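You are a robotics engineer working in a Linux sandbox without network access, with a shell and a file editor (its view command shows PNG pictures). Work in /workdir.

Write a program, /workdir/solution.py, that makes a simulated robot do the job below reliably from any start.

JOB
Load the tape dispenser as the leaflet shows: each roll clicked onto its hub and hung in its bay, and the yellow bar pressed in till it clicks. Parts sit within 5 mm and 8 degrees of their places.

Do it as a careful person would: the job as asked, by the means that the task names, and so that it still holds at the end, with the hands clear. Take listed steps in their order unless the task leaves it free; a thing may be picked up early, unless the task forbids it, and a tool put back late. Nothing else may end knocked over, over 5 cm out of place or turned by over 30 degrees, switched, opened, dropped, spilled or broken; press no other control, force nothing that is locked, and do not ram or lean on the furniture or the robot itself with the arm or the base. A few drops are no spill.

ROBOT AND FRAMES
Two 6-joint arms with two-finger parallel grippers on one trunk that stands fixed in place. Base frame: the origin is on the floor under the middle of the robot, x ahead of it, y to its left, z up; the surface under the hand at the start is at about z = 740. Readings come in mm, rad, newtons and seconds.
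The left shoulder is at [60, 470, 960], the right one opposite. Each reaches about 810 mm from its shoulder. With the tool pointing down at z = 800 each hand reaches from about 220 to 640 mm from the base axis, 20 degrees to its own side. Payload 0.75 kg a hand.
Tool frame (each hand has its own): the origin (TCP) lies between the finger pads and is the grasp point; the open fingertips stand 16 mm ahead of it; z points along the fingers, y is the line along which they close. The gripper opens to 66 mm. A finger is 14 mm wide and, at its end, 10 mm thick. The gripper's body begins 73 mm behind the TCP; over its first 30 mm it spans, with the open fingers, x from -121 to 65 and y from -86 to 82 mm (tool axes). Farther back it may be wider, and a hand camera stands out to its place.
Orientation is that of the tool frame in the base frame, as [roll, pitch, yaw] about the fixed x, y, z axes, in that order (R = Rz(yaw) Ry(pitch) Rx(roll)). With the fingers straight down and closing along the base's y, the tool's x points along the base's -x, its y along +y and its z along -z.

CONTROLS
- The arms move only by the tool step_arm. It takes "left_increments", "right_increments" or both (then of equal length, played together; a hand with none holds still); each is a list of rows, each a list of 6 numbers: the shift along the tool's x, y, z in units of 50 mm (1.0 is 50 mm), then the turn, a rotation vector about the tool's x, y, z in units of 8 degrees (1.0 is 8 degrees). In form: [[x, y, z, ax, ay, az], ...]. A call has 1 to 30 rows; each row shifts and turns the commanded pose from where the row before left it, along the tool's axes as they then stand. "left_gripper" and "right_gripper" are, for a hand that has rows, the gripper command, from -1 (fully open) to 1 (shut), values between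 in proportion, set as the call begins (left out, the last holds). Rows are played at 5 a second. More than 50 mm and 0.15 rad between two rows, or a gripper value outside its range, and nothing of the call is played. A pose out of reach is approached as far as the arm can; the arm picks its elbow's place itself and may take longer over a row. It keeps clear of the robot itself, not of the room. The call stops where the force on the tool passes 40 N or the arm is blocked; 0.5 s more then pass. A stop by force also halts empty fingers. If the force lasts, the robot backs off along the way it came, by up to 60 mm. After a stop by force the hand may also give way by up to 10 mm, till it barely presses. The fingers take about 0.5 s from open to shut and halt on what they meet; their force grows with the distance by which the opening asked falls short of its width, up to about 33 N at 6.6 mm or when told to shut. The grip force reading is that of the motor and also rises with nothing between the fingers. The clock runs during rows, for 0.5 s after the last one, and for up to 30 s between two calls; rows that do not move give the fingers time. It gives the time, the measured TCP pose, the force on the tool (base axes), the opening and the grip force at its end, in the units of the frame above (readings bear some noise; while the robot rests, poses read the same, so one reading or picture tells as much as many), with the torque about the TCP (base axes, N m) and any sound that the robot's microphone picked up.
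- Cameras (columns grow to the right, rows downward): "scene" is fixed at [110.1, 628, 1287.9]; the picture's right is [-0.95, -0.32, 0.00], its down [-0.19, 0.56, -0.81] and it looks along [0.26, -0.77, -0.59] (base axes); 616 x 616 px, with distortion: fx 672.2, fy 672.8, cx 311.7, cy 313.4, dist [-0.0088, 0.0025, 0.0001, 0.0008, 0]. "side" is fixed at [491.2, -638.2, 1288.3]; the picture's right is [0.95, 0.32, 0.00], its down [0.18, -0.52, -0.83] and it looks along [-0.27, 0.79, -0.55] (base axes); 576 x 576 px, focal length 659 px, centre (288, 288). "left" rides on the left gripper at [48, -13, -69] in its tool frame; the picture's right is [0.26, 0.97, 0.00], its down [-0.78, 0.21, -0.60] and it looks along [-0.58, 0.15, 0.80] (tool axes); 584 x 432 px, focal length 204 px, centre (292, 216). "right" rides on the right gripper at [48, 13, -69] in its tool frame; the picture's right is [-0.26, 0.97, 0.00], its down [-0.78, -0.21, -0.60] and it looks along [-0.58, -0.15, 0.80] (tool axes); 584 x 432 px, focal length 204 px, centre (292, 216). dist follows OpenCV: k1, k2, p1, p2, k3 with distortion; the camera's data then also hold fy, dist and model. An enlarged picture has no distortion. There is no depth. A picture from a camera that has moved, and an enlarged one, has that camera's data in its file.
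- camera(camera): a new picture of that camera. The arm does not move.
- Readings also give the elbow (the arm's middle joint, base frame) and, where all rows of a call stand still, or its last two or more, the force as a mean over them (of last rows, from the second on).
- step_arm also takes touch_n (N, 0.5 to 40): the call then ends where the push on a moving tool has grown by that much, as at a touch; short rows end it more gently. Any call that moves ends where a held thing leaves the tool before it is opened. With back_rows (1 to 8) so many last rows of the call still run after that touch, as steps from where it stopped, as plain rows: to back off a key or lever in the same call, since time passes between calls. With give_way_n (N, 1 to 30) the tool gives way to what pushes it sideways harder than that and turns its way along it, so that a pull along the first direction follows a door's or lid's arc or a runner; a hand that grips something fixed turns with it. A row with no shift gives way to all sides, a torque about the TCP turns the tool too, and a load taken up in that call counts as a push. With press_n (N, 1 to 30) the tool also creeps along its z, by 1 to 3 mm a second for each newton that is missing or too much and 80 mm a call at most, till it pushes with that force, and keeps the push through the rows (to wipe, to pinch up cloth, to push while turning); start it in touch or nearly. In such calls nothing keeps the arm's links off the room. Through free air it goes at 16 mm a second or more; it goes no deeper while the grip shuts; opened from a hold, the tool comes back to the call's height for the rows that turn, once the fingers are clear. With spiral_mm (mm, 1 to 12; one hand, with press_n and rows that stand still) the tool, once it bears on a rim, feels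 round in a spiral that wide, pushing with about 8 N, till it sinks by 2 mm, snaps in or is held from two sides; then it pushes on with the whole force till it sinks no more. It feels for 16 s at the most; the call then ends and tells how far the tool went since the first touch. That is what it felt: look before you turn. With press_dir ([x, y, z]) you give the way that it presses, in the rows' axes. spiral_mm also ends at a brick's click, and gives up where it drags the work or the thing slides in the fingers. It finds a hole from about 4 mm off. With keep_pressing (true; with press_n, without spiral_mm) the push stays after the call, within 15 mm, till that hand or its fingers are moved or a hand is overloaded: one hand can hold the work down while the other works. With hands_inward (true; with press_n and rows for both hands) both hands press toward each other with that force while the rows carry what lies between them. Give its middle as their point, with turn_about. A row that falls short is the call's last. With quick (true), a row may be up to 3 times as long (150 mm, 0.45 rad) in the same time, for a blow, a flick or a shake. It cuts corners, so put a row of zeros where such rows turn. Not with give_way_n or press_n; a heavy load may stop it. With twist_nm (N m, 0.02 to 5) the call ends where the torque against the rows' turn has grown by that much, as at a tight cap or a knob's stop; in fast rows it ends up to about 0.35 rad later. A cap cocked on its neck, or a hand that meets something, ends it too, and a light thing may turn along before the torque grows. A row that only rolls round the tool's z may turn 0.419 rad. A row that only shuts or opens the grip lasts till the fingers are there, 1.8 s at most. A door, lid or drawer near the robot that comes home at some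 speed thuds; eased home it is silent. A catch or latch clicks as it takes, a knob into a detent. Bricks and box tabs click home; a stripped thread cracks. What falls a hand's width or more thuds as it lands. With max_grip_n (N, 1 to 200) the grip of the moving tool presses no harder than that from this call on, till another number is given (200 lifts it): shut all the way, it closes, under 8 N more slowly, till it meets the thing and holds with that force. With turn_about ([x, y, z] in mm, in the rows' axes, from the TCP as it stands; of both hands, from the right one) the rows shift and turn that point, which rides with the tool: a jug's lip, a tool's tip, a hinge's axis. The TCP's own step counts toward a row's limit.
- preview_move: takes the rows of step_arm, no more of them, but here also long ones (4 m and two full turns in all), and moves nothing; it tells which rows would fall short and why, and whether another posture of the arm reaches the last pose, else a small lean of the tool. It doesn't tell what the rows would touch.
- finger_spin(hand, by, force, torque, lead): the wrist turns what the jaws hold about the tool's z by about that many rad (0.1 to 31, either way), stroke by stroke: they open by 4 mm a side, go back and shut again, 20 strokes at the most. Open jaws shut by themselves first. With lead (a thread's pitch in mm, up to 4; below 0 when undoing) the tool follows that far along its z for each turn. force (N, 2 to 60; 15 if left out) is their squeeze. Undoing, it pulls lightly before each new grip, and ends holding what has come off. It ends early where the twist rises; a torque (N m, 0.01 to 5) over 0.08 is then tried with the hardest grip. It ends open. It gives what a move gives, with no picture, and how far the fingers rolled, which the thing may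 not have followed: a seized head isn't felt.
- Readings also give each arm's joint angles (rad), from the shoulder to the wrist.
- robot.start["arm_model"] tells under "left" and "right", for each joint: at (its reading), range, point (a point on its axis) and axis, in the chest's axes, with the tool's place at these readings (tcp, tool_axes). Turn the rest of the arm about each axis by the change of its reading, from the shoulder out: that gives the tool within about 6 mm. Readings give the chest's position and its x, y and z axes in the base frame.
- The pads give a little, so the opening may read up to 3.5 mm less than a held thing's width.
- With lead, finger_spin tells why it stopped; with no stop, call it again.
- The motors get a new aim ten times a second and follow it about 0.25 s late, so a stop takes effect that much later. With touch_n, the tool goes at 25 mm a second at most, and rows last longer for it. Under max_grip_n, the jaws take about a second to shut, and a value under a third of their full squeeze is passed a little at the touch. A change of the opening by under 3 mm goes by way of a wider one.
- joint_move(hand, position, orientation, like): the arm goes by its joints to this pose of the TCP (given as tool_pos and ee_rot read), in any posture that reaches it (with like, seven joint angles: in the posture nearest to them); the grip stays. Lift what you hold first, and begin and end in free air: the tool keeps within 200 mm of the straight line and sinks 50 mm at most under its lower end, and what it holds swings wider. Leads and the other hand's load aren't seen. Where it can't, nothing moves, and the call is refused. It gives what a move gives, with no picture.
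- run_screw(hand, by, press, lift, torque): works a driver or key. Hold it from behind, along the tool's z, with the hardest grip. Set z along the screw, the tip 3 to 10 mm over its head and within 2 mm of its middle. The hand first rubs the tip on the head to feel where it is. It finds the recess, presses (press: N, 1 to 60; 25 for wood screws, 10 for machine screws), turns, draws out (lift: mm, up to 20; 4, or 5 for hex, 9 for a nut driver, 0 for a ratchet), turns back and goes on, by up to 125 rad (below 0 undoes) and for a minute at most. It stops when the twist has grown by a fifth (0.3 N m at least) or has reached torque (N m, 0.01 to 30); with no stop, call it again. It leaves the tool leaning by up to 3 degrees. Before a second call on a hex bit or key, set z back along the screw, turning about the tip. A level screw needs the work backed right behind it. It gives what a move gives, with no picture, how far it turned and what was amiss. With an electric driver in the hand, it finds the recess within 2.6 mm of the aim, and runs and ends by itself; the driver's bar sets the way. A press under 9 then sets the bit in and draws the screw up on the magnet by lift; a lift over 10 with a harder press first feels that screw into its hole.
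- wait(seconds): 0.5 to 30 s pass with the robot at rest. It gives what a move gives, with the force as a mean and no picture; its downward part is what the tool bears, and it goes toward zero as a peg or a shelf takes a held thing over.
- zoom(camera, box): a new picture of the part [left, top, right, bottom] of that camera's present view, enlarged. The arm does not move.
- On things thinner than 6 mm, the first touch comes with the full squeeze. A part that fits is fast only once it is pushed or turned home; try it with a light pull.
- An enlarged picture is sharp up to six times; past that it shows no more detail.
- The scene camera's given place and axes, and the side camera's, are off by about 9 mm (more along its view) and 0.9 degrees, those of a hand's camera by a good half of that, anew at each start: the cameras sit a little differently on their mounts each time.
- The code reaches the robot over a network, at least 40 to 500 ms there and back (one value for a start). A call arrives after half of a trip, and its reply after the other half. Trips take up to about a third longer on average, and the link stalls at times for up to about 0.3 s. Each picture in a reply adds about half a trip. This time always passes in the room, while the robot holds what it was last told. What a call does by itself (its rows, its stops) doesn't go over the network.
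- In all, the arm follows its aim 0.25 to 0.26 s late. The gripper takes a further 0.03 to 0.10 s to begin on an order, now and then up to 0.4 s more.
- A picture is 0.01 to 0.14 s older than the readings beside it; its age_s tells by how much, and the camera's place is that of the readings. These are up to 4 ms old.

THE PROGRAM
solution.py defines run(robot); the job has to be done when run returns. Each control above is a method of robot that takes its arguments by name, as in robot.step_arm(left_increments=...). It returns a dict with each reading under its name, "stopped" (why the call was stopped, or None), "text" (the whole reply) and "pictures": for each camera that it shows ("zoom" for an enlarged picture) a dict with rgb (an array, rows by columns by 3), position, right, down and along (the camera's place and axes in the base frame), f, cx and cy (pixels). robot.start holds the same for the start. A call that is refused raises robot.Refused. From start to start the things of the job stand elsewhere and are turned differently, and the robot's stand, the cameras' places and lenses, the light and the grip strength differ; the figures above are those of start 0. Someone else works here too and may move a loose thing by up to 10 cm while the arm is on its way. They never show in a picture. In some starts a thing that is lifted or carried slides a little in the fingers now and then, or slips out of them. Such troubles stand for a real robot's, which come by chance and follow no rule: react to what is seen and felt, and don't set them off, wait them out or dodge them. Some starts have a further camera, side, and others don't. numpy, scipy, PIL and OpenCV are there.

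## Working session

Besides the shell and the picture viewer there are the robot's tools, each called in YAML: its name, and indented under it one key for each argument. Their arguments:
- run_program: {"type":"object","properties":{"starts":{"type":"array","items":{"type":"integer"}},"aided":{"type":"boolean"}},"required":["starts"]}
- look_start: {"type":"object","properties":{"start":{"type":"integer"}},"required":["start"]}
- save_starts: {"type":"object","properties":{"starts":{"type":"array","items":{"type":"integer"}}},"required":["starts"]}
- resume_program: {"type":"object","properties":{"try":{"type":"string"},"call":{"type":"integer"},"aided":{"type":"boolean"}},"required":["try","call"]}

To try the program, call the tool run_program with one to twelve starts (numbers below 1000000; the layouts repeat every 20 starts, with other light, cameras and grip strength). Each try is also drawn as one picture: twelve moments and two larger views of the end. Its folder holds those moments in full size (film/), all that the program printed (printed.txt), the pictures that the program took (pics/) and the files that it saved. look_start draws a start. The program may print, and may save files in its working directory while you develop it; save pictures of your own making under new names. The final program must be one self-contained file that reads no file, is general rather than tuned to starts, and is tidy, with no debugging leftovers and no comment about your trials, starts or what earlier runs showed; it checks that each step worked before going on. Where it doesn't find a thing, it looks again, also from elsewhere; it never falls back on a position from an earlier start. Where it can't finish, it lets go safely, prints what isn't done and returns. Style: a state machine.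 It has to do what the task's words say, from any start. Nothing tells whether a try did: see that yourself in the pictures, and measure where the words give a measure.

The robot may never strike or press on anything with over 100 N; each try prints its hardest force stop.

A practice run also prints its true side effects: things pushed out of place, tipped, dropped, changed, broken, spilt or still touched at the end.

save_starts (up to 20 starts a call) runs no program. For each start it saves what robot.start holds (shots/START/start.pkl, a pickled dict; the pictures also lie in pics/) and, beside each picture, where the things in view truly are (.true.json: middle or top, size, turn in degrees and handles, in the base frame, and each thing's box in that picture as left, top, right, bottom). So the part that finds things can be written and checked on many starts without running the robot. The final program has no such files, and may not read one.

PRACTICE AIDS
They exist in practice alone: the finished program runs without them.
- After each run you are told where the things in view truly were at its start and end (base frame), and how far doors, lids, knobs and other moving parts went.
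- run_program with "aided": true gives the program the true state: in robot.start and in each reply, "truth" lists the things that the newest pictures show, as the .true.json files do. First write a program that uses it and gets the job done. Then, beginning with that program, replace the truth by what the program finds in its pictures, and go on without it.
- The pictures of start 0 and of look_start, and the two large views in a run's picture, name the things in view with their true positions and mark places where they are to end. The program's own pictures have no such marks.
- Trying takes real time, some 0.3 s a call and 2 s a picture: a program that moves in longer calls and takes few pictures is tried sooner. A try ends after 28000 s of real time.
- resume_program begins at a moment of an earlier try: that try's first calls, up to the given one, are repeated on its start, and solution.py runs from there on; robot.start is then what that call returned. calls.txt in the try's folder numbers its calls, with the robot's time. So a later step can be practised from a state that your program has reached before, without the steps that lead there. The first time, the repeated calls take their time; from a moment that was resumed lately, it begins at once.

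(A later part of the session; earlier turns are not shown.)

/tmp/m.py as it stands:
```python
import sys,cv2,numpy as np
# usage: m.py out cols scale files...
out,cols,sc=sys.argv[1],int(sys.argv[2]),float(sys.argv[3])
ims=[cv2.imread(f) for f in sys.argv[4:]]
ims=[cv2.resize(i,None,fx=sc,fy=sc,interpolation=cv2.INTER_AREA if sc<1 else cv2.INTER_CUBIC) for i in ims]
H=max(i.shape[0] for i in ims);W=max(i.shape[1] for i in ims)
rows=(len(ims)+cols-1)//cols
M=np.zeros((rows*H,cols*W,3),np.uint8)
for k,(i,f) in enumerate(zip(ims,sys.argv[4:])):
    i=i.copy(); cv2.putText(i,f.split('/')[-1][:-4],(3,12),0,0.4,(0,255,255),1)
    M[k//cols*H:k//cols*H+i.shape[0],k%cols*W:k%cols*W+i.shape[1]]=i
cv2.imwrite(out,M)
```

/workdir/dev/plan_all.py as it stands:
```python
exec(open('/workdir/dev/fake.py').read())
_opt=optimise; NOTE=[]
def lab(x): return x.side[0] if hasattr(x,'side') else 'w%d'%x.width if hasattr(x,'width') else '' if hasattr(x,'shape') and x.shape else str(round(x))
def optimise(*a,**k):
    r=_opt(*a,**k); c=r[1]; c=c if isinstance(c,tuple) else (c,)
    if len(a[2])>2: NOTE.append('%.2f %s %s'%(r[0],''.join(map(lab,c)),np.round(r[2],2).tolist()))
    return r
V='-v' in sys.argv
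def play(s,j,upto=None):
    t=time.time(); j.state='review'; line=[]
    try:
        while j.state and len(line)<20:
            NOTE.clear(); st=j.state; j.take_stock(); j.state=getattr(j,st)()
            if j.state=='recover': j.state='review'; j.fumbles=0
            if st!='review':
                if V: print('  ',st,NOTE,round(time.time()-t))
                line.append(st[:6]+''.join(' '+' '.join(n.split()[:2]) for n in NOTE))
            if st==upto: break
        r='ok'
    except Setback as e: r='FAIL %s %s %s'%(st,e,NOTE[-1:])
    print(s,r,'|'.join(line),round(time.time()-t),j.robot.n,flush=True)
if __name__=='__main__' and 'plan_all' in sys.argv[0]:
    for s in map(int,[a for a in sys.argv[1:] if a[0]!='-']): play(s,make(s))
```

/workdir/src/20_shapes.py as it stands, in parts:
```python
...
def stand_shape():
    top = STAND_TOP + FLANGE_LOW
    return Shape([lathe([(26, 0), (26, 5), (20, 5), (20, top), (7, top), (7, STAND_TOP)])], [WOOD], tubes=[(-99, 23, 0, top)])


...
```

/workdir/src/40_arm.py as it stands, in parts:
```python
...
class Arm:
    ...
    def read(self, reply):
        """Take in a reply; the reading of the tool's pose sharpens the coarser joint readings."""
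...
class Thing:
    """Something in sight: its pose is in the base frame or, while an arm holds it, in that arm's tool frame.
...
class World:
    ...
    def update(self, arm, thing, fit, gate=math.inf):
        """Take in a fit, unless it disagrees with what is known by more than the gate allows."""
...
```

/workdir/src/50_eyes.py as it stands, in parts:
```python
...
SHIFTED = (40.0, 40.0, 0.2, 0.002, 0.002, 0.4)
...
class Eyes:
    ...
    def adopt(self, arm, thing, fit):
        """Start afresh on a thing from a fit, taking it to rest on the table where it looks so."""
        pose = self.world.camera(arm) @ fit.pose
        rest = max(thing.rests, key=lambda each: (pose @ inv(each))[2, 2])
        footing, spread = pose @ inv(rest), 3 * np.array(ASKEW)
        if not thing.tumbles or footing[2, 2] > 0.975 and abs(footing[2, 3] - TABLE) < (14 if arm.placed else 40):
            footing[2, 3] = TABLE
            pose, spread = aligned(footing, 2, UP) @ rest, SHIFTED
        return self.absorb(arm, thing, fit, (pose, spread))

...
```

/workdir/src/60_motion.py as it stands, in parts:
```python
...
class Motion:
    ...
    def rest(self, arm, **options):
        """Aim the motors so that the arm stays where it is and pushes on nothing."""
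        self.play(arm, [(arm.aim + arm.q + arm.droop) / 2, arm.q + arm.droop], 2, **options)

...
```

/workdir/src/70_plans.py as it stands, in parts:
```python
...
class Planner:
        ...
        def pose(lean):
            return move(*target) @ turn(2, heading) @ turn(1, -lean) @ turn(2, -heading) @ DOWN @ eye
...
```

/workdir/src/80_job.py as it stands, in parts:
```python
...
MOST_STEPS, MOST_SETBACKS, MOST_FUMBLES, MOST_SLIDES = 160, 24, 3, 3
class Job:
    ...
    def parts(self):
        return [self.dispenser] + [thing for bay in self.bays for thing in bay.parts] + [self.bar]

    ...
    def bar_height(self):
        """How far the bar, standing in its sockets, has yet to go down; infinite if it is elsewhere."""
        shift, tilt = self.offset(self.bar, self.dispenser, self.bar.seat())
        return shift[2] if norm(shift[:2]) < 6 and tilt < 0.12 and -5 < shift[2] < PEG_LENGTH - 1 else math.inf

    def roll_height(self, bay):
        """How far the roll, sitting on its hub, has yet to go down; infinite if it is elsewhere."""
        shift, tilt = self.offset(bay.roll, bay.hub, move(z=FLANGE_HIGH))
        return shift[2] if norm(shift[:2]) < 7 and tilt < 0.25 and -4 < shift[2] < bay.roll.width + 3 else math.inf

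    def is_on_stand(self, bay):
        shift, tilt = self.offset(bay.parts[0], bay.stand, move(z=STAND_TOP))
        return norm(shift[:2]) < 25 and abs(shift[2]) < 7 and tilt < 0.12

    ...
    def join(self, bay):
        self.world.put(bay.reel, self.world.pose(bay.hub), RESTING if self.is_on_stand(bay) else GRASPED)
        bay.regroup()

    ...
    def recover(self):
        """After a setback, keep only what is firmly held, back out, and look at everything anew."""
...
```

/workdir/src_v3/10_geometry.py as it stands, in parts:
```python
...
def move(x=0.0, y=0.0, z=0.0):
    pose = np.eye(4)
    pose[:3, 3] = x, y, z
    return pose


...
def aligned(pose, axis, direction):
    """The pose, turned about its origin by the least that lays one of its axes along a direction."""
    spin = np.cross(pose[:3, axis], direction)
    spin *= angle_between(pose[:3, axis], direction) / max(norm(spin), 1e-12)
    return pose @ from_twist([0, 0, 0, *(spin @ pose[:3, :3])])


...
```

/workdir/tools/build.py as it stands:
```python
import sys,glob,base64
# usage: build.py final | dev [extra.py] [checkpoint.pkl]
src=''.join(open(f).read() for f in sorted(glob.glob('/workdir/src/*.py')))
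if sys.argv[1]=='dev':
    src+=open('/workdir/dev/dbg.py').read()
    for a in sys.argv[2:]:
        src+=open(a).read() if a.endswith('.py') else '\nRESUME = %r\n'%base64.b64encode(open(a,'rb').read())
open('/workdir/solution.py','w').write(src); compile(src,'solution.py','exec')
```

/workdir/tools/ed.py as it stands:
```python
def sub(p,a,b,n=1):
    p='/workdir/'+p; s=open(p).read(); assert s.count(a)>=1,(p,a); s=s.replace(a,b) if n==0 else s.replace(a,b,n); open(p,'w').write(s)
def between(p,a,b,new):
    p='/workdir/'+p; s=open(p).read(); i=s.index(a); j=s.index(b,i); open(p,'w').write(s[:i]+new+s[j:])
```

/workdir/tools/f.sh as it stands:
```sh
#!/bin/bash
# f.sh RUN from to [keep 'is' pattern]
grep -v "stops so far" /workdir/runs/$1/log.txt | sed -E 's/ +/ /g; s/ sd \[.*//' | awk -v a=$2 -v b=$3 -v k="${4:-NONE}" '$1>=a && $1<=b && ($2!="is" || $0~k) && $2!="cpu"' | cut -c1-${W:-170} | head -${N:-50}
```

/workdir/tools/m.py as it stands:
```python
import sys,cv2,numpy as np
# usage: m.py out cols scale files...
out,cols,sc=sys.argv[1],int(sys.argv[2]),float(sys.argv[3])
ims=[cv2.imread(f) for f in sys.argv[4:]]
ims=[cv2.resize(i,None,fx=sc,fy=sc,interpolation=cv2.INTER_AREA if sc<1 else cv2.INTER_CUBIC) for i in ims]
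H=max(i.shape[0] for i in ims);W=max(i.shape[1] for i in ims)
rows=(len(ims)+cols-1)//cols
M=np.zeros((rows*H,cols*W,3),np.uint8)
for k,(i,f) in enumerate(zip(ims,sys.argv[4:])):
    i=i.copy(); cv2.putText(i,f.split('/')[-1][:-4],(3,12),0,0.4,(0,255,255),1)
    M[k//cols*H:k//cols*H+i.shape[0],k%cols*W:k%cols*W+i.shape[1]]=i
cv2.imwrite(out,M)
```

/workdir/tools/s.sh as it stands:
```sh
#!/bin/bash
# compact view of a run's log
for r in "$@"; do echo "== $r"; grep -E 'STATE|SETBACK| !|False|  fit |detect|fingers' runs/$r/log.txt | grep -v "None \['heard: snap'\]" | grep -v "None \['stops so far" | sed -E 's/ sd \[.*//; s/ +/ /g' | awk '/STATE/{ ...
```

```bash
cd /workdir; cat > dev/up1.py <<'E'

def up1(job):
    w = job.world
    for k, (bay, label, width, colour) in enumerate(zip(job.bays, ('narrow', 'wide'), (24, 36), (BLUE, RED))):
        if hasattr(bay, 'stand'): continue
        bay.stand = Thing('stand of the %s hub' % label, stand_shape(), [move()])
        fresh = Hub(label + ' hub', width, (colour,), bay.stand); fresh.pose, fresh.holder = bay.hub.pose, bay.hub.holder
        bay.hub.__class__ = Hub; bay.hub.__dict__.update(fresh.__dict__)
        n = len(w.state); w.at[bay.stand] = np.arange(n, n + 6); w.state = np.r_[w.state, np.zeros(6)]; w.covariance = np.pad(w.covariance, (0, 6))
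        job.things.append(bay.stand)
        seen = bay.hub if bay.hub.pose is not None else None
        xy = w.pose(seen)[:2, 3] if seen is not None and STANDS is None else STANDS[k]
        w.put(bay.stand, move(*xy, TABLE), 3 * np.array(RESTING))
STANDS = None
def patch(job): up1(job)
E
ls runs/030_start48/ck runs/030_start41/ck | tr '\n' ' '; grep -m3 -n "is wide hub" runs/030_start41/log.txt | tail -1; (python dev/plan_all.py 0 3 6 15 > /tmp/p1.txt 2>&1 &); python tools/build.py dev dev/up1.py runs/030_start48/ck/087_survey.pkl; sed -n 86,90p runs/030_start48/calls.txt
```

```text
runs/030_start41/ck: 000_begin.pkl 000_survey.pkl 012_survey.pkl 023_pick.pkl 039_set_bar.pkl 044_recover.pkl 046_survey.pkl 059_examine.pkl 072_pick.pkl 092_hand_over.pkl 112_set_bar.pkl 134_pick.pkl 152_set_roll.pkl 172_press_roll.pkl 190_pick.pkl 207_recover.pkl 210_survey.pkl 222_survey.pkl 234_examine.pkl 238_pick.pkl 257_hand_over.pkl 261_recover.pkl 262_survey.pkl 272_recover.pkl 273_survey.pkl 281_recover.pkl 282_survey.pkl 289_put_down.pkl 301_recover.pkl 307_survey.pkl 317_examine.pkl 329_recover.pkl 331_survey.pkl 341_survey.pkl 353_survey.pkl 364_survey.pkl 374_survey.pkl 386_survey.pkl 395_survey.pkl 404_survey.pkl 414_survey.pkl 426_survey.pkl 435_survey.pkl 447_survey.pkl 458_survey.pkl 470_survey.pkl 481_survey.pkl 493_survey.pkl 503_survey.pkl 515_survey.pkl 525_survey.pkl 536_survey.pkl 545_give_up.pkl 545_survey.pkl  runs/030_start48/ck: 000_begin.pkl 000_survey.pkl 011_survey.pkl 022_pick.pkl 038_set_bar.pkl 039_recover.pkl 041_survey.pkl 054_examine.pkl 061_pick.pkl 082_recover.pkl 087_survey.pkl 102_survey.pkl 115_survey.pkl 126_survey.pkl 136_survey.pkl 148_survey.pkl 160_survey.pkl 173_survey.pkl 183_survey.pkl 194_survey.pkl 205_survey.pkl 216_survey.pkl 228_survey.pkl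 238_survey.pkl 250_survey.pkl 259_survey.pkl 272_survey.pkl 282_survey.pkl 293_survey.pkl 301_survey.pkl 308_give_up.pkl 308_survey.pkl 66:38   is wide hub None [561.2  24.7 799. ] [-0.  0. -0.] truth ([565.0, 20.0, 799.0], -90.0, 0)
86 225.7 s step_arm
87 227.1 s step_arm
88 230.4 s joint_move
89 231.4 s wait
90 233.2 s joint_move
```

resume_program:
  try: "030_start48"
  call: 87
  aided: true

```text
start 48: the program ran to its end; ended at 1815 s after 622 calls; force stops 0; side effects: none; picture: runs/032_start48/film.png
truly, at the start (base frame, mm): tape dispenser middle [404.0, 3.0, 785.0], turned -97.0 degrees; narrow hub middle [515.0, 150.0, 793.0], turned -90.0 degrees; wide hub middle [515.0, -130.0, 799.0], turned -90.0 degrees; double-sided tape roll middle [362.0, 159.0, 752.0], turned -179.0 degrees; kraft tape roll middle [358.0, -166.0, 758.0], turned 141.0 degrees; tape rest bar middle [531.0, 24.0, 753.0], turned -79.0 degrees; strawberry drink middle [362.0, 279.0, 782.0], turned -20.0 degrees; mango drink middle [432.0, 279.0, 782.0], turned -20.0 degrees; leaflet middle [671.0, 10.0, 873.0], turned -90.0 degrees; mango drink middle [362.0, 347.0, 782.0], turned -90.0 degrees; kraft snack box lid lip middle [345.0, -322.0, 744.0], turned to 12.0 degrees (shut 90.0, open 0.0); kraft snack box left lid corner flap middle [254.0, -322.0, 743.0], turned to -0.0 degrees (shut 90.0, open 0.0); strawberry drink middle [432.0, 347.0, 782.0], turned -55.0 degrees; kraft snack box right lid corner flap middle [436.0, -322.0, 743.0], turned to -0.0 degrees (shut 90.0, open 0.0); kraft snack box left lid tongue middle [253.0, -358.0, 744.0], turned to -0.0 degrees (shut 36.0, open 0.0); mango drink middle [502.0, 347.0, 782.0], turned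 15.0 degrees
truly, at the end (base frame, mm): tape dispenser middle [404.0, 3.0, 785.0], turned -97.0 degrees; narrow hub middle [456.0, 132.0, 777.0], turned -34.0 degrees; wide hub middle [515.0, -130.0, 799.0], turned -90.0 degrees; double-sided tape roll middle [362.0, 159.0, 752.0], turned -179.0 degrees; kraft tape roll middle [358.0, -166.0, 758.0], turned 141.0 degrees; tape rest bar middle [473.0, 103.0, 749.0], turned -20.0 degrees; strawberry drink middle [362.0, 415.0, 782.0], turned -90.0 degrees; mango drink middle [362.0, 347.0, 782.0], turned -90.0 degrees; mango drink middle [432.0, 415.0, 782.0], turned -55.0 degrees; strawberry drink middle [432.0, 347.0, 782.0], turned -55.0 degrees; strawberry drink middle [362.0, 279.0, 782.0], turned -20.0 degrees; kraft snack box lid middle [345.0, -395.0, 740.0], turned to -0.0 degrees (shut 90.0, open 0.0); mango drink middle [432.0, 279.0, 782.0], turned -20.0 degrees; strawberry drink middle [502.0, 415.0, 782.0], turned 15.0 degrees; kraft snack box lid lip middle [345.0, -322.0, 744.0], turned to 12.0 degrees (shut 90.0, open 0.0); kraft snack box left lid skirt middle [256.0, -395.0, 743.0], turned to 12.0 degrees (shut 90.0, open 0.0)
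truly, parts that move: kraft snack box lid lip turns from 90 (shut) to 0 (open) degrees: 12 at the start, 12 to 12 on the way, 12 at the end; kraft snack box left lid corner flap turns from 90 (shut) to 0 (open) degrees: -0 at the start, -0 to -0 on the way, -0 at the end; kraft snack box right lid corner flap turns from 90 (shut) to 0 (open) degrees: -0 at the start, -0 to -0 on the way, -0 at the end; kraft snack box left lid tongue turns from 36 (shut) to 0 (open) degrees: -0 at the start, -0 to -0 on the way, -0 at the end; kraft snack box lid turns from 90 (shut) to 0 (open) degrees: -0 at the start, -0 to -0 on the way, -0 at the end; kraft snack box left lid skirt turns from 90 (shut) to 0 (open) degrees: 12 at the start, 12 to 12 on the way, 12 at the end; kraft snack box back wall turns from 90 (shut) to 0 (open) degrees: -0 at the start, -0 to -0 on the way, -0 at the end; kraft snack box right lid skirt turns from 90 (shut) to 0 (open) degrees: 12 at the start, 12 to 12 on the way, 12 at the end
Setback: the left arm cannot reach that far.
Setback: the left arm cannot reach that far.
Setback: the left arm cannot reach that far.
Setback: the left arm cannot reach that far.
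Setback: the left arm cannot reach that far.
Setback: the left arm cannot reach that far.
Setback: the left arm cannot reach that far.
Setback: the left arm cannot reach that far.
Setback: the left arm cannot reach that far.
Setback: the left arm cannot reach that far.
Setback: the left arm cannot reach that far.
Setback: the left arm cannot reach that far.
Setback: the left arm cannot reach that far.
Setback: the left arm cannot reach that far.
Setback: the left arm cannot reach that far.
Setback: the left arm cannot reach that far.
Setback: the left arm cannot reach that far.
Setback: the left arm cannot reach that far.
Setback: the left arm cannot reach that far.
Setback: the left arm cannot reach that far.
Setback: the left arm cannot reach that far.
Setback: the left arm cannot reach that far.
Setback: the left arm cannot reach that far.
Not done: the bar is not pressed in; the white roll is not hung; the kraft roll is not hung.
```

```bash
cd /workdir; cat /tmp/p1.txt; N=70 tools/s.sh 032_start48 | grep -v " fit " | cut -c1-170
```

```text
The dispenser is loaded.
0 ok pick 0.67 lw180|set_ba|pick 1.00 lw110|set_ro|press_|pick 0.92 lw120|hand_o 1.45 130|hang_r|pick 1.00 rw133|set_ro|press_|pick 0.93 rw123|hand_o 1.45 130|hang_r|finish 57 237
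The dispenser is loaded.
3 ok pick 0.90 lw180|set_ba|pick 0.99 lw110|set_ro|press_|pick 1.00 lw120|hand_o 1.46 100|hang_r|pick 1.00 rw133|set_ro|press_|pick 1.08 rw120|hand_o 1.43 100|hang_r|finish 76 239
The dispenser is loaded.
6 ok pick 0.04 rw180 0.05 rw180 0.33 rw180 0.21 rw180 0.23 rw180|make_r 0.98 rw223|pick 0.40 rw180|set_ba|pick 0.89 lw113|set_ro|press_|pick 0.88 lw120|hand_o 1.42 100|hang_r|pick 0.99 rw130|set_ro|press_|pick 0.73 rw123|hand_o 1.40 130|hang_r|finish 120 262
The dispenser is loaded.
15 ok pick 0.43 lw180|set_ba|pick 0.98 lw110|set_ro|press_|pick 0.50 lw120|hand_o 1.45 -200|hand_o 1.36 130|hang_r|pick 0.81 lw133|set_ro|press_|pick 0.78 rw120|hand_o 1.42 130|hang_r|finish 78 260
== 032_start48
87:survey 
93 track l narrow hub False e0.24 c0.07 sh0.95 [-16.6 -25.1 -13.9 1.4 -10.3 -0. ]
93 detect l narrow hub False 
99 detect l bar False 
99:survey 
106 track r narrow hub False e0.40 c0.18 sh0.79 [-14.1 -18.5 -38.2 -38.5 -1.3 0. ]
106 detect r narrow hub False 
111 detect r bar True [468.7 107.8 747.6] [-90. 2.1 162. ]
111:survey 
118 track l narrow hub False e0.20 c0.45 sh0.84 [-41.4 -13.8 -3.9 -7.1 -14. 0.1]
118 detect l narrow hub False 
121:survey 
128 track r narrow hub False e0.40 c0.18 sh0.70 [-25.7 -20.3 -31.5 -0.3 -7.2 0. ]
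131 detect r narrow hub True [447.4 133.6 778.4] [-162.2 58.3 76.9]
135:examine 
142:examine 
147:pick 
148 SETBACK pick the left arm cannot reach that far
148:recover 150:survey 
157 detect r white roll False 
160:survey 170:examine 
175:pick 
```

```bash
cd /workdir; python - <<'E'
exec(open('/workdir/tools/ed.py').read())
J='src/80_job.py'
between(J,'''        self.bay = bay = next(''','''    def recover(''','''        self.bay = bay = next((bay for bay in self.bays if bay.reel not in self.home), None)
        for each in self.bays:
            if each.hub in each.parts and not self.is_on_stand(each):
                if self.roll_height(each) < 2.5:
                    self.join(each)
                elif self.fumbles < MOST_FUMBLES or each is bay and self.bar in self.home:
                    self.part = each.hub
                    return 'pick'
        if self.bar not in self.home:
            self.part = self.bar
            return 'press_bar' if self.bar_height() < math.inf and self.bar_presses < 4 else 'pick'
        if bay is None:
            return 'finish'
        self.part = bay.parts[-1]
        return 'press_roll' if self.roll_height(bay) < math.inf else 'pick'

''')
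E
cat > dev/x32.py <<'E'

MOST_SETBACKS = 7
def patch(job): job.state = 'review'
E
W=170 tools/f.sh 032_start48 128 147 'narrow hub|bar'; python tools/m.py /tmp/a.png 3 0.75 runs/032_start48/ov/{131,141,146}.jpg;  python tools/build.py dev dev/x32.py runs/032_start48/ck/147_pick.pkl; sed -n 146,149p runs/032_start48/calls.txt; head -3 runs/032_start48/calls.txt
```

```text
128 fit e0.18 c-0.13 sh0.64
128 fit e0.40 c0.18 sh0.70
128 track r narrow hub False e0.40 c0.18 sh0.70 [-25.7 -20.3 -31.5 -0.3 -7.2 0. ]
129 fit e0.66 c0.51 sh1.00
129 fit e0.73 c0.51 sh1.00
130 fit e0.42 c0.38 sh0.78
130 fit e0.51 c0.47 sh0.95
131 fit e0.58 c0.45 sh1.00
131 fit e0.73 c0.51 sh1.00
131 detect r narrow hub True [447.4 133.6 778.4] [-162.2 58.3 76.9]
132 track r white roll True e0.84 c0.64 sh1.00 [-0.3 -1. -0.8 -0.1 0.1 0. ]
133 track r wide hub True e0.78 c0.89 sh1.00 [-1. -1.3 2.5 0.1 0. -0. ]
134 track r kraft roll True e0.82 c0.44 sh1.00 [-0.1 0.1 -0.5 0.1 0. -0. ]
135 track r bar True e0.77 c0.54 sh0.70 [-0.3 -0.7 -1.1 0.2 -0. -0.4]
135 is bar None [466.3 108.7 747.6] [-89.9 1.3 162.1] truth ([473.0, 103.0, 749.0], -20.0, 90)
135 is narrow hub None [447.5 134.5 778. ] [-162.2 58.2 76.9] truth ([456.0, 132.0, 777.0], -34.0, 121)
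135 STATE examine
137 travel r 2 calls [0.24, -0.23, 1.76, 0.0, 1.62, 0.24] miss [-0.5 -4.7 1.3 0.1 -3. 1.1] tool [ 354.9 -403.9 1080.3]
139 travel l 2 calls [-0.73, 0.67, 0.94, 0.0, 1.46, -0.65] miss [-2.4 3.4 -2.4 3.6 -0.7 2.6] tool [463.9 114.6 947.2]
141 fit e0.84 c0.48 sh0.83
141 fit e0.59 c0.42 sh0.75
141 fit e0.68 c0.39 sh0.67
141 fit e0.53 c0.54 sh0.75
141 examine l bar True [468. 108.3 748.6] [-90.1 2.3 162.5]
142 track l dispenser True e0.79 c0.77 sh0.35 [ 1. 0. -0.2 -0.1 -0.4 -0.1]
142 is bar None [467.6 108.5 748.8] [-90.1 2.3 162.5] truth ([473.0, 103.0, 749.0], -20.0, 90)
142 is narrow hub None [447.6 134.3 778. ] [-162.2 58.2 76.9] truth ([456.0, 132.0, 777.0], -34.0, 121)
142 STATE examine
144 travel l 2 calls [-0.71, 0.61, 0.93, 0.01, 1.58, -0.64] miss [ 1.2 14.3 -0.7 -2.1 -1.4 -5.3] tool [453.2 134.1 971.5]
146 fit e0.64 c0.71 sh1.00
146 fit e0.32 c0.34 sh1.00
146 examine l narrow hub True [449.9 136.4 779.4] [-162.4 57.9 76.7]
147 track l stand of the narrow hub True e0.79 c0.70 sh0.79 [ 1.1 0.5 -3.7 0. -0.1 0. ]
147 is bar None [467.4 108.6 749.6] [-90.1 2.3 162.5] truth ([473.0, 103.0, 749.0], -20.0, 90)
147 is narrow hub None [449.7 136.5 780.3] [-162.4 57.9 76.7] truth ([456.0, 132.0, 777.0], -34.0, 121)
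147 STATE pick
147 plan 0.99 0 [0.0, -2.16]
147 plan 0.99 3 [0.0, 3.14]
147 plan 0.99 0 [-0.0, 3.64]
147 plan 0.99 3 [-0.0, -0.9]
147 plan -0.09 lw16 3 [-0.12, -3.97, 0.0, 0.01, -0.25]
147 plan 0.97 0 [-0.05, -1.59]
147 plan 0.97 3 [0.05, 2.03]
147 plan 0.97 0 [-0.09, 4.0]
147 plan 0.96 3 [0.09, -1.84]
147 plan -0.09 lw16 3 [-0.17, -3.91, 0.0, 0.01, 0.0]
147 plan 0.99 0 [-0.0, -3.82]
147 plan 0.99 3 [0.0, 0.66]
147 plan 0.99 0 [-0.0, 2.09]
147 plan 0.99 3 [-0.0, -2.08]
146 457.9 s zoom
147 462.4 s zoom
148 493.2 s step_arm
149 494.7 s step_arm
1 6.8 s joint_move
2 7.9 s wait
3 9.2 s joint_move
```

View /tmp/a.png

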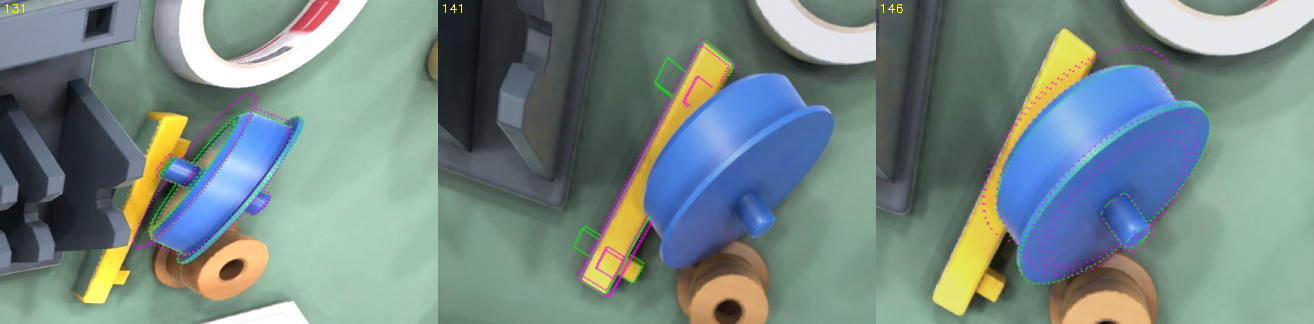

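resume_program:
  try: "032_start48"
  call: 147
  aided: true

```text
start 48: the program ran to its end; ended at 1501 s after 539 calls; force stops 0; side effects: none; picture: runs/033_start48/film.png
truly, at the start (base frame, mm): tape dispenser middle [404.0, 3.0, 785.0], turned -97.0 degrees; narrow hub middle [515.0, 150.0, 793.0], turned -90.0 degrees; wide hub middle [515.0, -130.0, 799.0], turned -90.0 degrees; double-sided tape roll middle [362.0, 159.0, 752.0], turned -179.0 degrees; kraft tape roll middle [358.0, -166.0, 758.0], turned 141.0 degrees; tape rest bar middle [531.0, 24.0, 753.0], turned -79.0 degrees; strawberry drink middle [362.0, 279.0, 782.0], turned -20.0 degrees; mango drink middle [432.0, 279.0, 782.0], turned -20.0 degrees; leaflet middle [671.0, 10.0, 873.0], turned -90.0 degrees; mango drink middle [362.0, 347.0, 782.0], turned -90.0 degrees; kraft snack box lid lip middle [345.0, -322.0, 744.0], turned to 12.0 degrees (shut 90.0, open 0.0); kraft snack box left lid corner flap middle [254.0, -322.0, 743.0], turned to -0.0 degrees (shut 90.0, open 0.0); strawberry drink middle [432.0, 347.0, 782.0], turned -55.0 degrees; kraft snack box right lid corner flap middle [436.0, -322.0, 743.0], turned to -0.0 degrees (shut 90.0, open 0.0); kraft snack box left lid tongue middle [253.0, -358.0, 744.0], turned to -0.0 degrees (shut 36.0, open 0.0); mango drink middle [502.0, 347.0, 782.0], turned 15.0 degrees
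truly, at the end (base frame, mm): tape dispenser middle [404.0, 3.0, 785.0], turned -97.0 degrees; narrow hub middle [426.0, 38.0, 812.0], turned -7.0 degrees; wide hub middle [418.0, -31.0, 812.0], turned -7.0 degrees; double-sided tape roll middle [426.0, 36.0, 812.0], turned -7.0 degrees; kraft tape roll middle [418.0, -30.0, 812.0], turned -7.0 degrees; tape rest bar middle [341.0, 10.0, 807.0], turned -96.0 degrees; strawberry drink middle [362.0, 415.0, 782.0], turned -90.0 degrees; mango drink middle [362.0, 347.0, 782.0], turned -90.0 degrees; mango drink middle [432.0, 415.0, 782.0], turned -55.0 degrees; strawberry drink middle [432.0, 347.0, 782.0], turned -55.0 degrees; strawberry drink middle [362.0, 279.0, 782.0], turned -20.0 degrees; kraft snack box lid middle [345.0, -395.0, 740.0], turned to -0.0 degrees (shut 90.0, open 0.0); mango drink middle [432.0, 279.0, 782.0], turned -20.0 degrees; kraft snack box lid lip middle [345.0, -322.0, 744.0], turned to 12.0 degrees (shut 90.0, open 0.0); kraft snack box left lid skirt middle [256.0, -395.0, 743.0], turned to 12.0 degrees (shut 90.0, open 0.0); kraft snack box right lid skirt middle [435.0, -395.0, 743.0], turned to 12.0 degrees (shut 90.0, open 0.0)
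truly, parts that move: kraft snack box lid lip turns from 90 (shut) to 0 (open) degrees: 12 at the start, 12 to 12 on the way, 12 at the end; kraft snack box left lid corner flap turns from 90 (shut) to 0 (open) degrees: -0 at the start, -0 to -0 on the way, -0 at the end; kraft snack box right lid corner flap turns from 90 (shut) to 0 (open) degrees: -0 at the start, -0 to -0 on the way, -0 at the end; kraft snack box left lid tongue turns from 36 (shut) to 0 (open) degrees: -0 at the start, -0 to -0 on the way, -0 at the end; kraft snack box lid turns from 90 (shut) to 0 (open) degrees: -0 at the start, -0 to -0 on the way, -0 at the end; kraft snack box left lid skirt turns from 90 (shut) to 0 (open) degrees: 12 at the start, 12 to 12 on the way, 12 at the end; kraft snack box back wall turns from 90 (shut) to 0 (open) degrees: -0 at the start, -0 to -0 on the way, -0 at the end; kraft snack box right lid skirt turns from 90 (shut) to 0 (open) degrees: 12 at the start, 12 to 12 on the way, 12 at the end
Setback: the right arm cannot reach that far.
Setback: the kraft reel slipped from the right hand.
The dispenser is loaded.
```

```bash
cd /workdir; N=70 tools/s.sh 033_start48 | grep -v " fit " | cut -c1-170
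```

```text
== 033_start48
147:pick 164:hand_over 188:hand_over 188:put_down 
191 ! refused joint_move it found no way there; nothing moved
203:recover 209:survey 
216 track l narrow hub False e0.35 c0.77 sh0.90 [ -8. 1.4 16.9 -27.3 16. -0. ]
219 detect l narrow hub True [ 437.1 -114.4 768.3] [-163.8 21.3 52.7]
223:examine 
230:pick 248:hand_over 
249 ! refused joint_move it found no way there; nothing moved
271:set_hub 
274 ! refused joint_move it found no way there; nothing moved
298:pick 
301 SETBACK pick the right arm cannot reach that far
301:recover 303:survey 312:examine 
317:pick 334:hand_over 353:set_bar 
356 ! refused joint_move it found no way there; nothing moved
379:pick 397:set_roll 417:press_roll 433:pick 449:hand_over 468:hang_reel 508:pick 524:set_roll 546:press_roll 564:pick 
579 SETBACK pick the kraft reel slipped from the right hand
579:recover 582:survey 
592 detect l kraft reel True [ 518.8 -123.8 799. ] [-0. 0. 61.8]
593:examine 
599:pick 615:hand_over 634:hang_reel 671:finish 671:survey 680:finish 
```

```bash
cd /workdir; W=130 N=60 tools/f.sh 033_start48 147 190 'narrow hub' | grep -v " step " ; W=130 N=40 tools/f.sh 033_start48 271 303 'narrow hub|bar'
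```

```text
147 STATE pick
147 plan 1.00 0 [-0.0, -0.59]
147 plan 1.00 3 [0.0, 2.54]
147 plan -0.82 0 [0.8, 4.0]
147 plan -0.86 3 [0.8, -2.17]
147 plan 0.40 lw26 0 [-0.0, 3.8, 0.0, 0.0, 0.0]
148 grip l 44.0 -> 44.1
150 travel l 2 calls [-1.09, 0.44, 1.8, 0.92, 0.86, 2.24] miss [ 3.4 -3. 2.2 1. -7.1 -7.4] tool [377.5 125.2 866.3]
151 track l narrow hub True e0.67 c0.70 sh1.00 [ 0.8 -2.4 2.5 0.4 -0.8 0.5]
155 track l narrow hub True e0.65 c0.71 sh1.00 [ 1.3 0.2 0.1 0. -0. 0.1]
158 grip l 0 -> 25.4
163 is narrow hub left [443.4 136.9 850.7] [-161.7 57.8 77.7] truth ([450.0, 133.0, 847.0], -33.0, 120)
164 track l narrow hub True e0.58 c0.70 sh0.92 [ 4.1 1.2 1.2 0.1 -0.3 0. ]
164 STATE hand_over
164 plan -0.81 0 [0.8, -2.21]
164 plan -0.84 3 [-0.8, 1.13]
164 plan 1.37 -13-1 [407.39, 21.06, 930.07, 1.59, 0.02, -1.16, 3.09]
167 travel l 3 calls [-0.64, 0.51, 1.29, -0.66, 1.24, 2.12] miss [ 2.7 2.3 6. 8.6 -1.2 0.2] tool [406.7 75.3 958.5]
168 track l narrow hub True e0.67 c0.56 sh0.98 [-3.4 1.9 -1.8 -1.2 0.4 -0. ]
169 grip r 30.0 -> 30.0
171 travel r 2 calls [0.54, 0.7, 1.63, -1.06, -1.15, -1.3] miss [ 7.8 4.2 -0.7 -7.5 3. 3.3] tool [451.6 -19.4 939.4]
172 track r narrow hub True e0.78 c0.69 sh0.60 [ 2.7 2. 4.2 1.3 1.6 -0.3]
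175 track r narrow hub True e0.75 c0.71 sh0.57 [-0.2 -0.2 0. -0.1 -0. -0.1]
183 grip r 0 -> 10.7
184 grip l 38.4 -> 38.5
187 is narrow hub right [400.2 49.8 919. ] [ -72.8 18.8 -132.6] truth ([402.0, 48.0, 916.0], 14.0, 74)
188 track r narrow hub True e0.75 c0.66 sh0.49 [ 1.3 -0.3 -2.9 -0.3 0.1 -0. ]
188 plan -0.63 [-2.13]
188 plan 1.00 0 [-0.0, -0.63]
188 plan 1.00 3 [0.0, -3.79]
188 STATE hand_over
188 plan 1.00 0 [0.0, -0.6]
188 plan 1.00 3 [0.01, 2.46]
188 plan -0.22 130 [394.57, -114.67, 1029.62, 2.07, 0.31, 4.0, -1.95]
188 is narrow hub right [397.4 50.8 918. ] [ -73.1 18.8 -132.7] truth ([402.0, 48.0, 916.0], 14.0, 74)
188 STATE put_down
188 plan 0.07 3 [440.28, -120.76, 1.46, -1.64]
190 travel l 2 calls [-0.24, -0.23, 1.76, -0.0, 1.62, -0.24] miss [ 2.9 -14. -0. -2.5 3.2 5.2] tool [ 323.2 402.6 1084.5]
271 track l narrow hub True e0.77 c0.59 sh0.64 [-0.9 -1. 0.8 -0.1 -0.1 0.1]
271 plan 1.00 [1.67]
271 STATE set_hub
273 travel r 2 calls [0.24, -0.23, 1.76, 0.0, 1.62, 0.24] miss [ 4.6 -12.2 4.4 4.6 -1.2 -0.4] tool [ 355.3 -401.7 1080.6]
273 plan 1.00 [1.67]
274 ! refused joint_move it found no way there; nothing moved
279 travel l 6 calls [-0.47, 0.79, 0.82, 0.0, 1.52, 0.21] miss [-5.2 6.5 -3.1 -1.5 3.7 0.1] tool [545.8 223.7 915. ]
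280 track l stand of the narrow hub True e0.76 c0.65 sh0.59 [ 2.1 -2.5 -0.2 -0. 0. 0.1]
282 travel l 2 calls [-0.62, 0.81, 0.87, 0.0, 1.45, 0.06] miss [-11.2 5.3 3.4 -3.1 1.2 -1.1] tool [503. 151.9 888.7]
283 track l narrow hub True e0.71 c0.72 sh0.64 [-0.1 0.1 0. 0.2 0. -0. ]
284 step l [ 2.4 2.5 -14. ] miss [ 0. 0. -0. 0.1 -0.1 -0.2] F [ 1.4 -1.8 1.8] 10.6
285 step l [ 2.3 2.5 -14. ] miss [-0.1 0.6 0.1 -0. -0.1 0.1] F [ 1.1 -1.3 2.9] 10.6
286 track l narrow hub True e0.69 c0.72 sh0.64 [-0. 0.1 -0. 0.1 0. -0. ]
287 step l [ -0. -0.6 -16.1] miss [ 0.2 0. 0.2 -0.1 0.1 0.2] F [ 1.3 -1. 2.7] 10.6
288 step l [-0.2 -0. -5.2] miss [ 0.3 -0.1 0.5 -0.2 0.1 0.2] F [ 1.2 -0.7 2.6] 10.6
289 step l [-0.3 0.1 -4.8] miss [ 0.9 0.7 -1. 0. -0.1 0.1] F [ 1.6 -1.4 1.2] 10.6
290 step l [-0.9 -0.7 -3.3] miss [-0.5 0.6 -0.5 0. 0.3 0.2] F [-2.5 2.7 1.2] 10.6
291 step l [ 0.5 -0.6 -3.7] miss [-0.4 0.3 -1.5 0. 0.3 0.2] F [-1.2 0.6 2.2] 10.6
292 step l [ 0.4 -0.3 -2.7] miss [ 0.2 0.1 0.8 -0.2 -0. 0.1] F [ 8.8 -4.8 5.4] 10.6
293 grip l 23.6 -> 23.3
294 step l [ 0. 0. 16.5] miss [-1.9 0.5 -7.8 0.1 0.5 0. ] F [ 2. -1.4 -3.5] 23.3
295 step l [ 1.9 -0.5 24.3] miss [-0.4 -0.3 -4.4 0.2 0.7 0.2] F [ 0.1 -0.1 -3.7] 23.3
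296 step l [ 0.4 0.3 20.9] miss [ 0.3 -0. -0.4 0.2 0.2 0.1] F [-0.4 -0.2 -3.4] 23.3
297 step l [-0.3 0. 16.9] miss [-0.7 -0.3 1.4 -0.3 -0.2 0.2] F [ 0.6 0.3 -3. ] 23.3
298 track l narrow hub True e0.73 c0.88 sh0.94 [ 0.4 0.7 0.4 0.4 -0.3 -0.1]
298 is bar None [468.4 109.7 741.9] [-95.9 4.7 162.1] truth ([473.0, 103.0, 749.0], -20.0, 90)
298 is narrow hub None [506.1 158.1 794.6] [ 0.4 -0.1 95.9] truth ([515.0, 150.0, 793.0], 47.0, 0)
298 STATE pick
298 plan 0.99 0 [0.0, -1.88]
298 plan 0.99 3 [0.0, 2.4]
298 plan 0.99 0 [0.0, 1.83]
298 plan 0.99 3 [0.0, -1.41]
298 plan -0.12 rw16 3 [0.0, 1.34, 0.04, -0.42, -0.0]
298 plan 0.97 0 [-0.04, -3.19]
298 plan 0.97 3 [0.05, 1.19]
298 plan 0.97 0 [-0.08, 1.76]
298 plan 0.97 3 [0.08, -1.3]
298 plan -0.12 rw16 0 [0.01, 2.65, 0.01, -0.39, -0.01]
298 plan 0.99 0 [0.0, -1.56]
298 plan 0.99 3 [-0.0, 3.2]
```

```bash
cd /workdir; python - <<'E'
exec(open('/workdir/tools/ed.py').read())
sub('src/50_eyes.py','''            pose, spread = aligned(footing, 2, UP) @ rest, SHIFTED
''','''            pose, spread = aligned(footing, 2, UP) @ rest, (np.reshape(SHIFTED, (2, 3)) @ np.abs(rest[:3, :3])).ravel()
''')
E
printf '\nSTANDS = [(559, 302), (561, 25)]\nMOST_SETBACKS = 14\n' > dev/x33.py; python tools/build.py dev dev/up1.py dev/x33.py runs/030_start41/ck/331_survey.pkl; sed -n 329,336p runs/030_start41/calls.txt; grep -E "^33[0-5] " runs/030_start41/log.txt | cut -c1-60
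```

```text
329 739.1 s zoom
330 746.0 s step_arm
331 747.5 s step_arm
332 749.2 s joint_move
333 750.4 s wait
334 750.7 s camera
335 751.3 s zoom
336 771.3 s zoom
330    grip l 23.5 -> 23.7
331    grip r 30.0 -> 29.8
331   cpu 0 
331   is dispenser None [480.  168.1 785.3] [ -0.1  -0.1 -94
331   is bar None [414.8 172.2 806.8] [  0.3  -0.9 -94.8] tr
331   is kraft roll None [432.8  16.  757.8] [-0.   0.  -0.1
331   is wide hub None [561.3  22.4 799. ] [-0.1  0.1  0. ] 
331 STATE survey
333    travel r 2 calls [0.98, 0.42, 1.08, -0.02, 1.16, 0.98
335   track r dispenser True e0.74 c0.75 sh0.87 [-1.3  0.4 -
```

resume_program:
  try: "030_start41"
  call: 331
  aided: true

```text
start 41: the program ran to its end; ended at 5422 s after 987 calls; force stops 0; side effects: tape bar on the floor; picture: runs/034_start41/film.png
truly, at the start (base frame, mm): tape dispenser middle [484.0, 166.0, 785.0], turned -95.0 degrees; narrow hub middle [565.0, 300.0, 793.0], turned -90.0 degrees; wide hub middle [565.0, 20.0, 799.0], turned -90.0 degrees; double-sided tape roll middle [430.0, 311.0, 752.0], turned -92.0 degrees; kraft tape roll middle [437.0, 15.0, 758.0], turned -86.0 degrees; tape rest bar middle [602.0, 160.0, 753.0], turned -90.0 degrees; kraft snack box left lid corner flap middle [304.0, -172.0, 743.0], turned to -0.0 degrees (shut 90.0, open 0.0); kraft snack box lid lip middle [395.0, -172.0, 744.0], turned to 12.0 degrees (shut 90.0, open 0.0); kraft snack box left lid tongue middle [303.0, -208.0, 744.0], turned to -0.0 degrees (shut 36.0, open 0.0); strawberry drink middle [412.0, 429.0, 782.0], turned -20.0 degrees; kraft snack box left lid skirt middle [306.0, -246.0, 743.0], turned to 12.0 degrees (shut 90.0, open 0.0); kraft snack box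 lid middle [395.0, -245.0, 740.0], turned to -0.0 degrees (shut 90.0, open 0.0); kraft snack box right lid corner flap middle [486.0, -172.0, 743.0], turned to -0.0 degrees (shut 90.0, open 0.0); mango drink middle [482.0, 429.0, 782.0], turned -20.0 degrees; kraft snack box right lid tongue middle [487.0, -208.0, 744.0], turned to -0.0 degrees (shut 36.0, open 0.0); kraft snack box right lid skirt middle [484.0, -246.0, 743.0], turned to 12.0 degrees (shut 90.0, open 0.0)
truly, at the end (base frame, mm): tape dispenser middle [484.0, 166.0, 785.0], turned -95.0 degrees; narrow hub middle [617.0, 325.0, 789.0], turned -78.0 degrees; wide hub middle [565.0, 20.0, 799.0], turned -90.0 degrees; double-sided tape roll middle [618.0, 325.0, 788.0], turned -99.0 degrees; kraft tape roll middle [437.0, 15.0, 758.0], turned -86.0 degrees; tape rest bar middle [283.0, 117.0, 13.0], turned 67.0 degrees; strawberry drink middle [412.0, 429.0, 782.0], turned -20.0 degrees; mango drink middle [412.0, 497.0, 782.0], turned -90.0 degrees; mango drink middle [482.0, 429.0, 782.0], turned -20.0 degrees; kraft snack box left back tongue middle [279.0, -386.0, 750.0], turned to -0.0 degrees (shut 65.0, open 0.0); kraft snack box left wall middle [296.0, -425.0, 747.0], turned to 12.0 degrees (shut 90.0, open 0.0); kraft snack box left front tongue middle [279.0, -464.0, 750.0], turned to -0.0 degrees (shut 65.0, open 0.0); kraft snack box middle [395.0, -425.0, 740.0], turned 0.0 degrees; kraft snack box left back corner flap middle [311.0, -340.0, 740.0], turned to 0.0 degrees (shut 90.0, open 0.0); strawberry drink middle [482.0, 497.0, 782.0], turned -55.0 degrees; kraft snack box back wall middle [395.0, -336.0, 740.0], turned to -0.0 degrees (shut 90.0, open 0.0)
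truly, parts that move: kraft snack box left lid corner flap turns from 90 (shut) to 0 (open) degrees: -0 at the start, -0 to -0 on the way, -0 at the end; kraft snack box lid lip turns from 90 (shut) to 0 (open) degrees: 12 at the start, 12 to 12 on the way, 12 at the end; kraft snack box left lid tongue turns from 36 (shut) to 0 (open) degrees: -0 at the start, -0 to -0 on the way, -0 at the end; kraft snack box left lid skirt turns from 90 (shut) to 0 (open) degrees: 12 at the start, 12 to 12 on the way, 12 at the end; kraft snack box lid turns from 90 (shut) to 0 (open) degrees: -0 at the start, -0 to -0 on the way, -0 at the end; kraft snack box right lid corner flap turns from 90 (shut) to 0 (open) degrees: -0 at the start, -0 to -0 on the way, -0 at the end; kraft snack box right lid tongue turns from 36 (shut) to 0 (open) degrees: -0 at the start, -0 to -0 on the way, -0 at the end; kraft snack box right lid skirt turns from 90 (shut) to 0 (open) degrees: 12 at the start, 12 to 12 on the way, 12 at the end
Setback: it is not clear how the bar lies.
Setback: it is not clear how the bar lies.
Setback: it is not clear how the bar lies.
Setback: it is not clear how the bar lies.
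Setback: it is not clear how the bar lies.
Not done: the bar is not pressed in; the white roll is not hung; the kraft roll is not hung.
```

```bash
cd /workdir; N=90 tools/s.sh 034_start41 | grep -v " fit " | cut -c1-170
```

```text
== 034_start41
331:survey 
339 detect l white reel True [610.8 329.2 788.4] [-175.1 59.8 -179.2]
342 track l bar False e0.55 c0.00 sh1.00 [-11.8 -2.7 12.6 4.5 16.1 1.9]
342 detect l bar False 
342:survey 
350 detect r bar False 
350:survey 
360 detect l bar False 
360:survey 
369 track r bar False e0.60 c0.00 sh0.25 [ -0.6 -9.2 -9.5 -38.3 -3.5 -4. ]
372 detect r bar False 
372:survey 
380 track l bar False e0.71 c0.00 sh0.80 [-0.4 1. -4.9 44.5 -3.3 0.6]
383 detect l bar False 
383:rethink 383:survey 
390 track l bar False e0.60 c-0.00 sh0.99 [ 0.9 -5.1 -4.1 -16. -3.1 -1.1]
393 detect l bar False 
393:survey 
401 track r bar False e0.53 c0.00 sh0.71 [ 10.1 -6.6 -16.9 19.1 -5.5 -0.5]
404 detect r bar False 
404:survey 
414 track l bar False e0.60 c-0.00 sh0.87 [ 1.4 -6.6 3.7 -20.2 0.8 0.2]
```

```bash
cd /workdir; grep -E "is bar|track . bar|detect . bar|heard|STATE" runs/030_start41/log.txt | awk '$1>=112 && $1<=345' | sed -E 's/ +/ /g; s/ sd \[.*//' | awk '/STATE/{printf "%s:%s ", $1,$3; next} $2=="is"{k=$0; sub(/.*truth/,"",k); if(k==last)next; last=k} {print}' | cut -c1-170; grep heard runs/034_start41/log.txt | head; grep -m3 "is bar" runs/034_start41/log.txt; grep "is bar" runs/030_start41/log.txt | tail -1
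```

```text
112 track r bar True e0.85 c0.40 sh0.76 [-0.4 -0.6 -0. -0.7 -0.9 -0.3]
112:set_bar 118 track r bar True e0.85 c0.39 sh0.76 [-0.1 0.4 -0.2 0.3 0.2 0.3]
120 track r bar True e0.85 c0.42 sh0.79 [-0.6 0.3 -1.8 0.5 1.8 0.1]
122 track r bar True e0.85 c0.42 sh0.79 [-0. -0.1 -0. -0.4 0.2 0. ]
128 ! step_arm None ['heard: snap']
134 track r bar True e0.83 c0.49 sh1.00 [ 0.3 -1.2 -0.1 -0.8 1.6 -0. ]
134 is bar None [416.7 173.2 806.8] [-0.9 1.5 85.4] truth ([420.0, 172.0, 807.0], 85.0, 0)
134:pick 152:set_roll 172:press_roll 184 ! step_arm None ['heard: snap']
190:pick 207:recover 210:survey 222 track r bar True e0.83 c0.44 sh1.00 [ 1.8 -1.9 0.9 0.4 -0.8 0.2]
222:survey 234 track l bar True e0.86 c0.45 sh1.00 [-0.4 -1.8 0.2 -0.5 0.4 0.2]
234:examine 238:pick 251 ! step_arm None ['heard: pop']
257:hand_over 261:recover 262:survey 271 track r bar True e0.83 c0.49 sh1.00 [ 1.6 -1.2 -0.9 0.3 -0.8 -0. ]
272:recover 273:survey 280 track r bar True e0.83 c0.52 sh0.90 [ 0.2 0.1 -1. -0. -0.2 -0. ]
281:recover 282:survey 289 track r bar True e0.84 c0.47 sh1.00 [-0.4 0.5 1.9 -0. 0.3 -0.1]
289:put_down 301:recover 307:survey 317 track r bar True e0.83 c0.45 sh1.00 [ 0.7 -0.8 0.3 0.1 -0.1 0.1]
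317:examine 329:recover 331:survey 341 track r bar True e0.83 c0.42 sh1.00 [-0.1 -0.1 -0.3 -0.1 -0. 0. ]
341:survey 
342   is bar None [414.8 172.2 806.8] [  0.3  -0.9 -94.8] truth ([259.0, 128.0, 33.0], 52.0, 102)
350   is bar None [414.9 172.2 806.8] [  0.3  -0.9 -94.8] truth ([259.0, 128.0, 33.0], 52.0, 102)
360   is bar None [414.9 172.2 806.8] [  0.3  -0.9 -94.8] truth ([259.0, 129.0, 33.0], 52.0, 102)
547   is bar None [415.  172.4 805.8] [ -1.2  -0.3 -94.9] truth ([420.0, 172.0, 807.0], 85.0, 0)
```

```bash
cd /workdir; W=170 tools/f.sh 034_start41 331 343 'reel'; sed -n 330,338p runs/034_start41/calls.txt; cmp <(head -331 runs/034_start41/calls.txt) <(head -331 runs/030_start41/calls.txt); ls runs/034_start41/film; ls runs/034_start41/pics/*.png | head -8
```

```text
331 STATE survey
333 travel r 2 calls [0.24, -0.23, 1.76, 0.0, 1.62, 0.24] miss [-2.2 -7.6 -1.4 0.3 -3.2 -0.8] tool [ 342. -402.9 1082.8]
335 travel l 2 calls [-0.42, 0.09, 1.36, 0.03, 1.67, -0.38] miss [ 2.2 1.4 -0. -1.5 -1. 0.8] tool [ 411.4 318.4 1090.5]
337 track l dispenser True e0.77 c0.79 sh0.94 [ 0.5 0.3 -0.2 -0.1 -0. 0. ]
338 fit e0.80 c0.77 sh0.57
338 fit e0.37 c0.51 sh0.63
339 fit e0.30 c0.50 sh0.75
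339 fit e0.51 c0.55 sh0.46
339 detect l white reel True [610.8 329.2 788.4] [-175.1 59.8 -179.2]
340 track l wide hub True e0.75 c0.88 sh1.00 [-1. 2.3 0.7 0.2 0. 0. ]
341 track l kraft roll True e0.83 c0.50 sh1.00 [-1. 1.2 1.2 -0.2 0. -0.1]
342 fit e0.50 c-0.00 sh1.00
342 fit e0.55 c0.00 sh1.00
342 track l bar False e0.55 c0.00 sh1.00 [-11.8 -2.7 12.6 4.5 16.1 1.9]
342 detect l bar False 
342 is white reel None [610.7 329.2 789.1] [-175.1 59.8 -179.2] truth ([617.0, 325.0, 789.0], -78.0, 120)
342 STATE survey
330 739.6 s step_arm
331 741.1 s step_arm
332 743.6 s joint_move
333 744.9 s wait
334 746.3 s joint_move
335 747.5 s wait
336 747.7 s camera
337 748.3 s zoom
338 759.1 s zoom
/dev/fd/63 /dev/fd/62 differ: byte 24, line 2
00_0s.png
01_96s.png
02_231s.png
03_452s.png
04_944s.png
05_1337s.png
06_1677s.png
07_2343s.png
08_3209s.png
09_3973s.png
10_4670s.png
11_5422s.png
runs/034_start41/pics/1000_zoom.png
runs/034_start41/pics/1001_zoom.png
runs/034_start41/pics/1002_zoom.png
runs/034_start41/pics/1008_right.png
runs/034_start41/pics/1009_zoom.png
runs/034_start41/pics/1010_zoom.png
runs/034_start41/pics/1011_zoom.png
runs/034_start41/pics/1012_zoom.png
```

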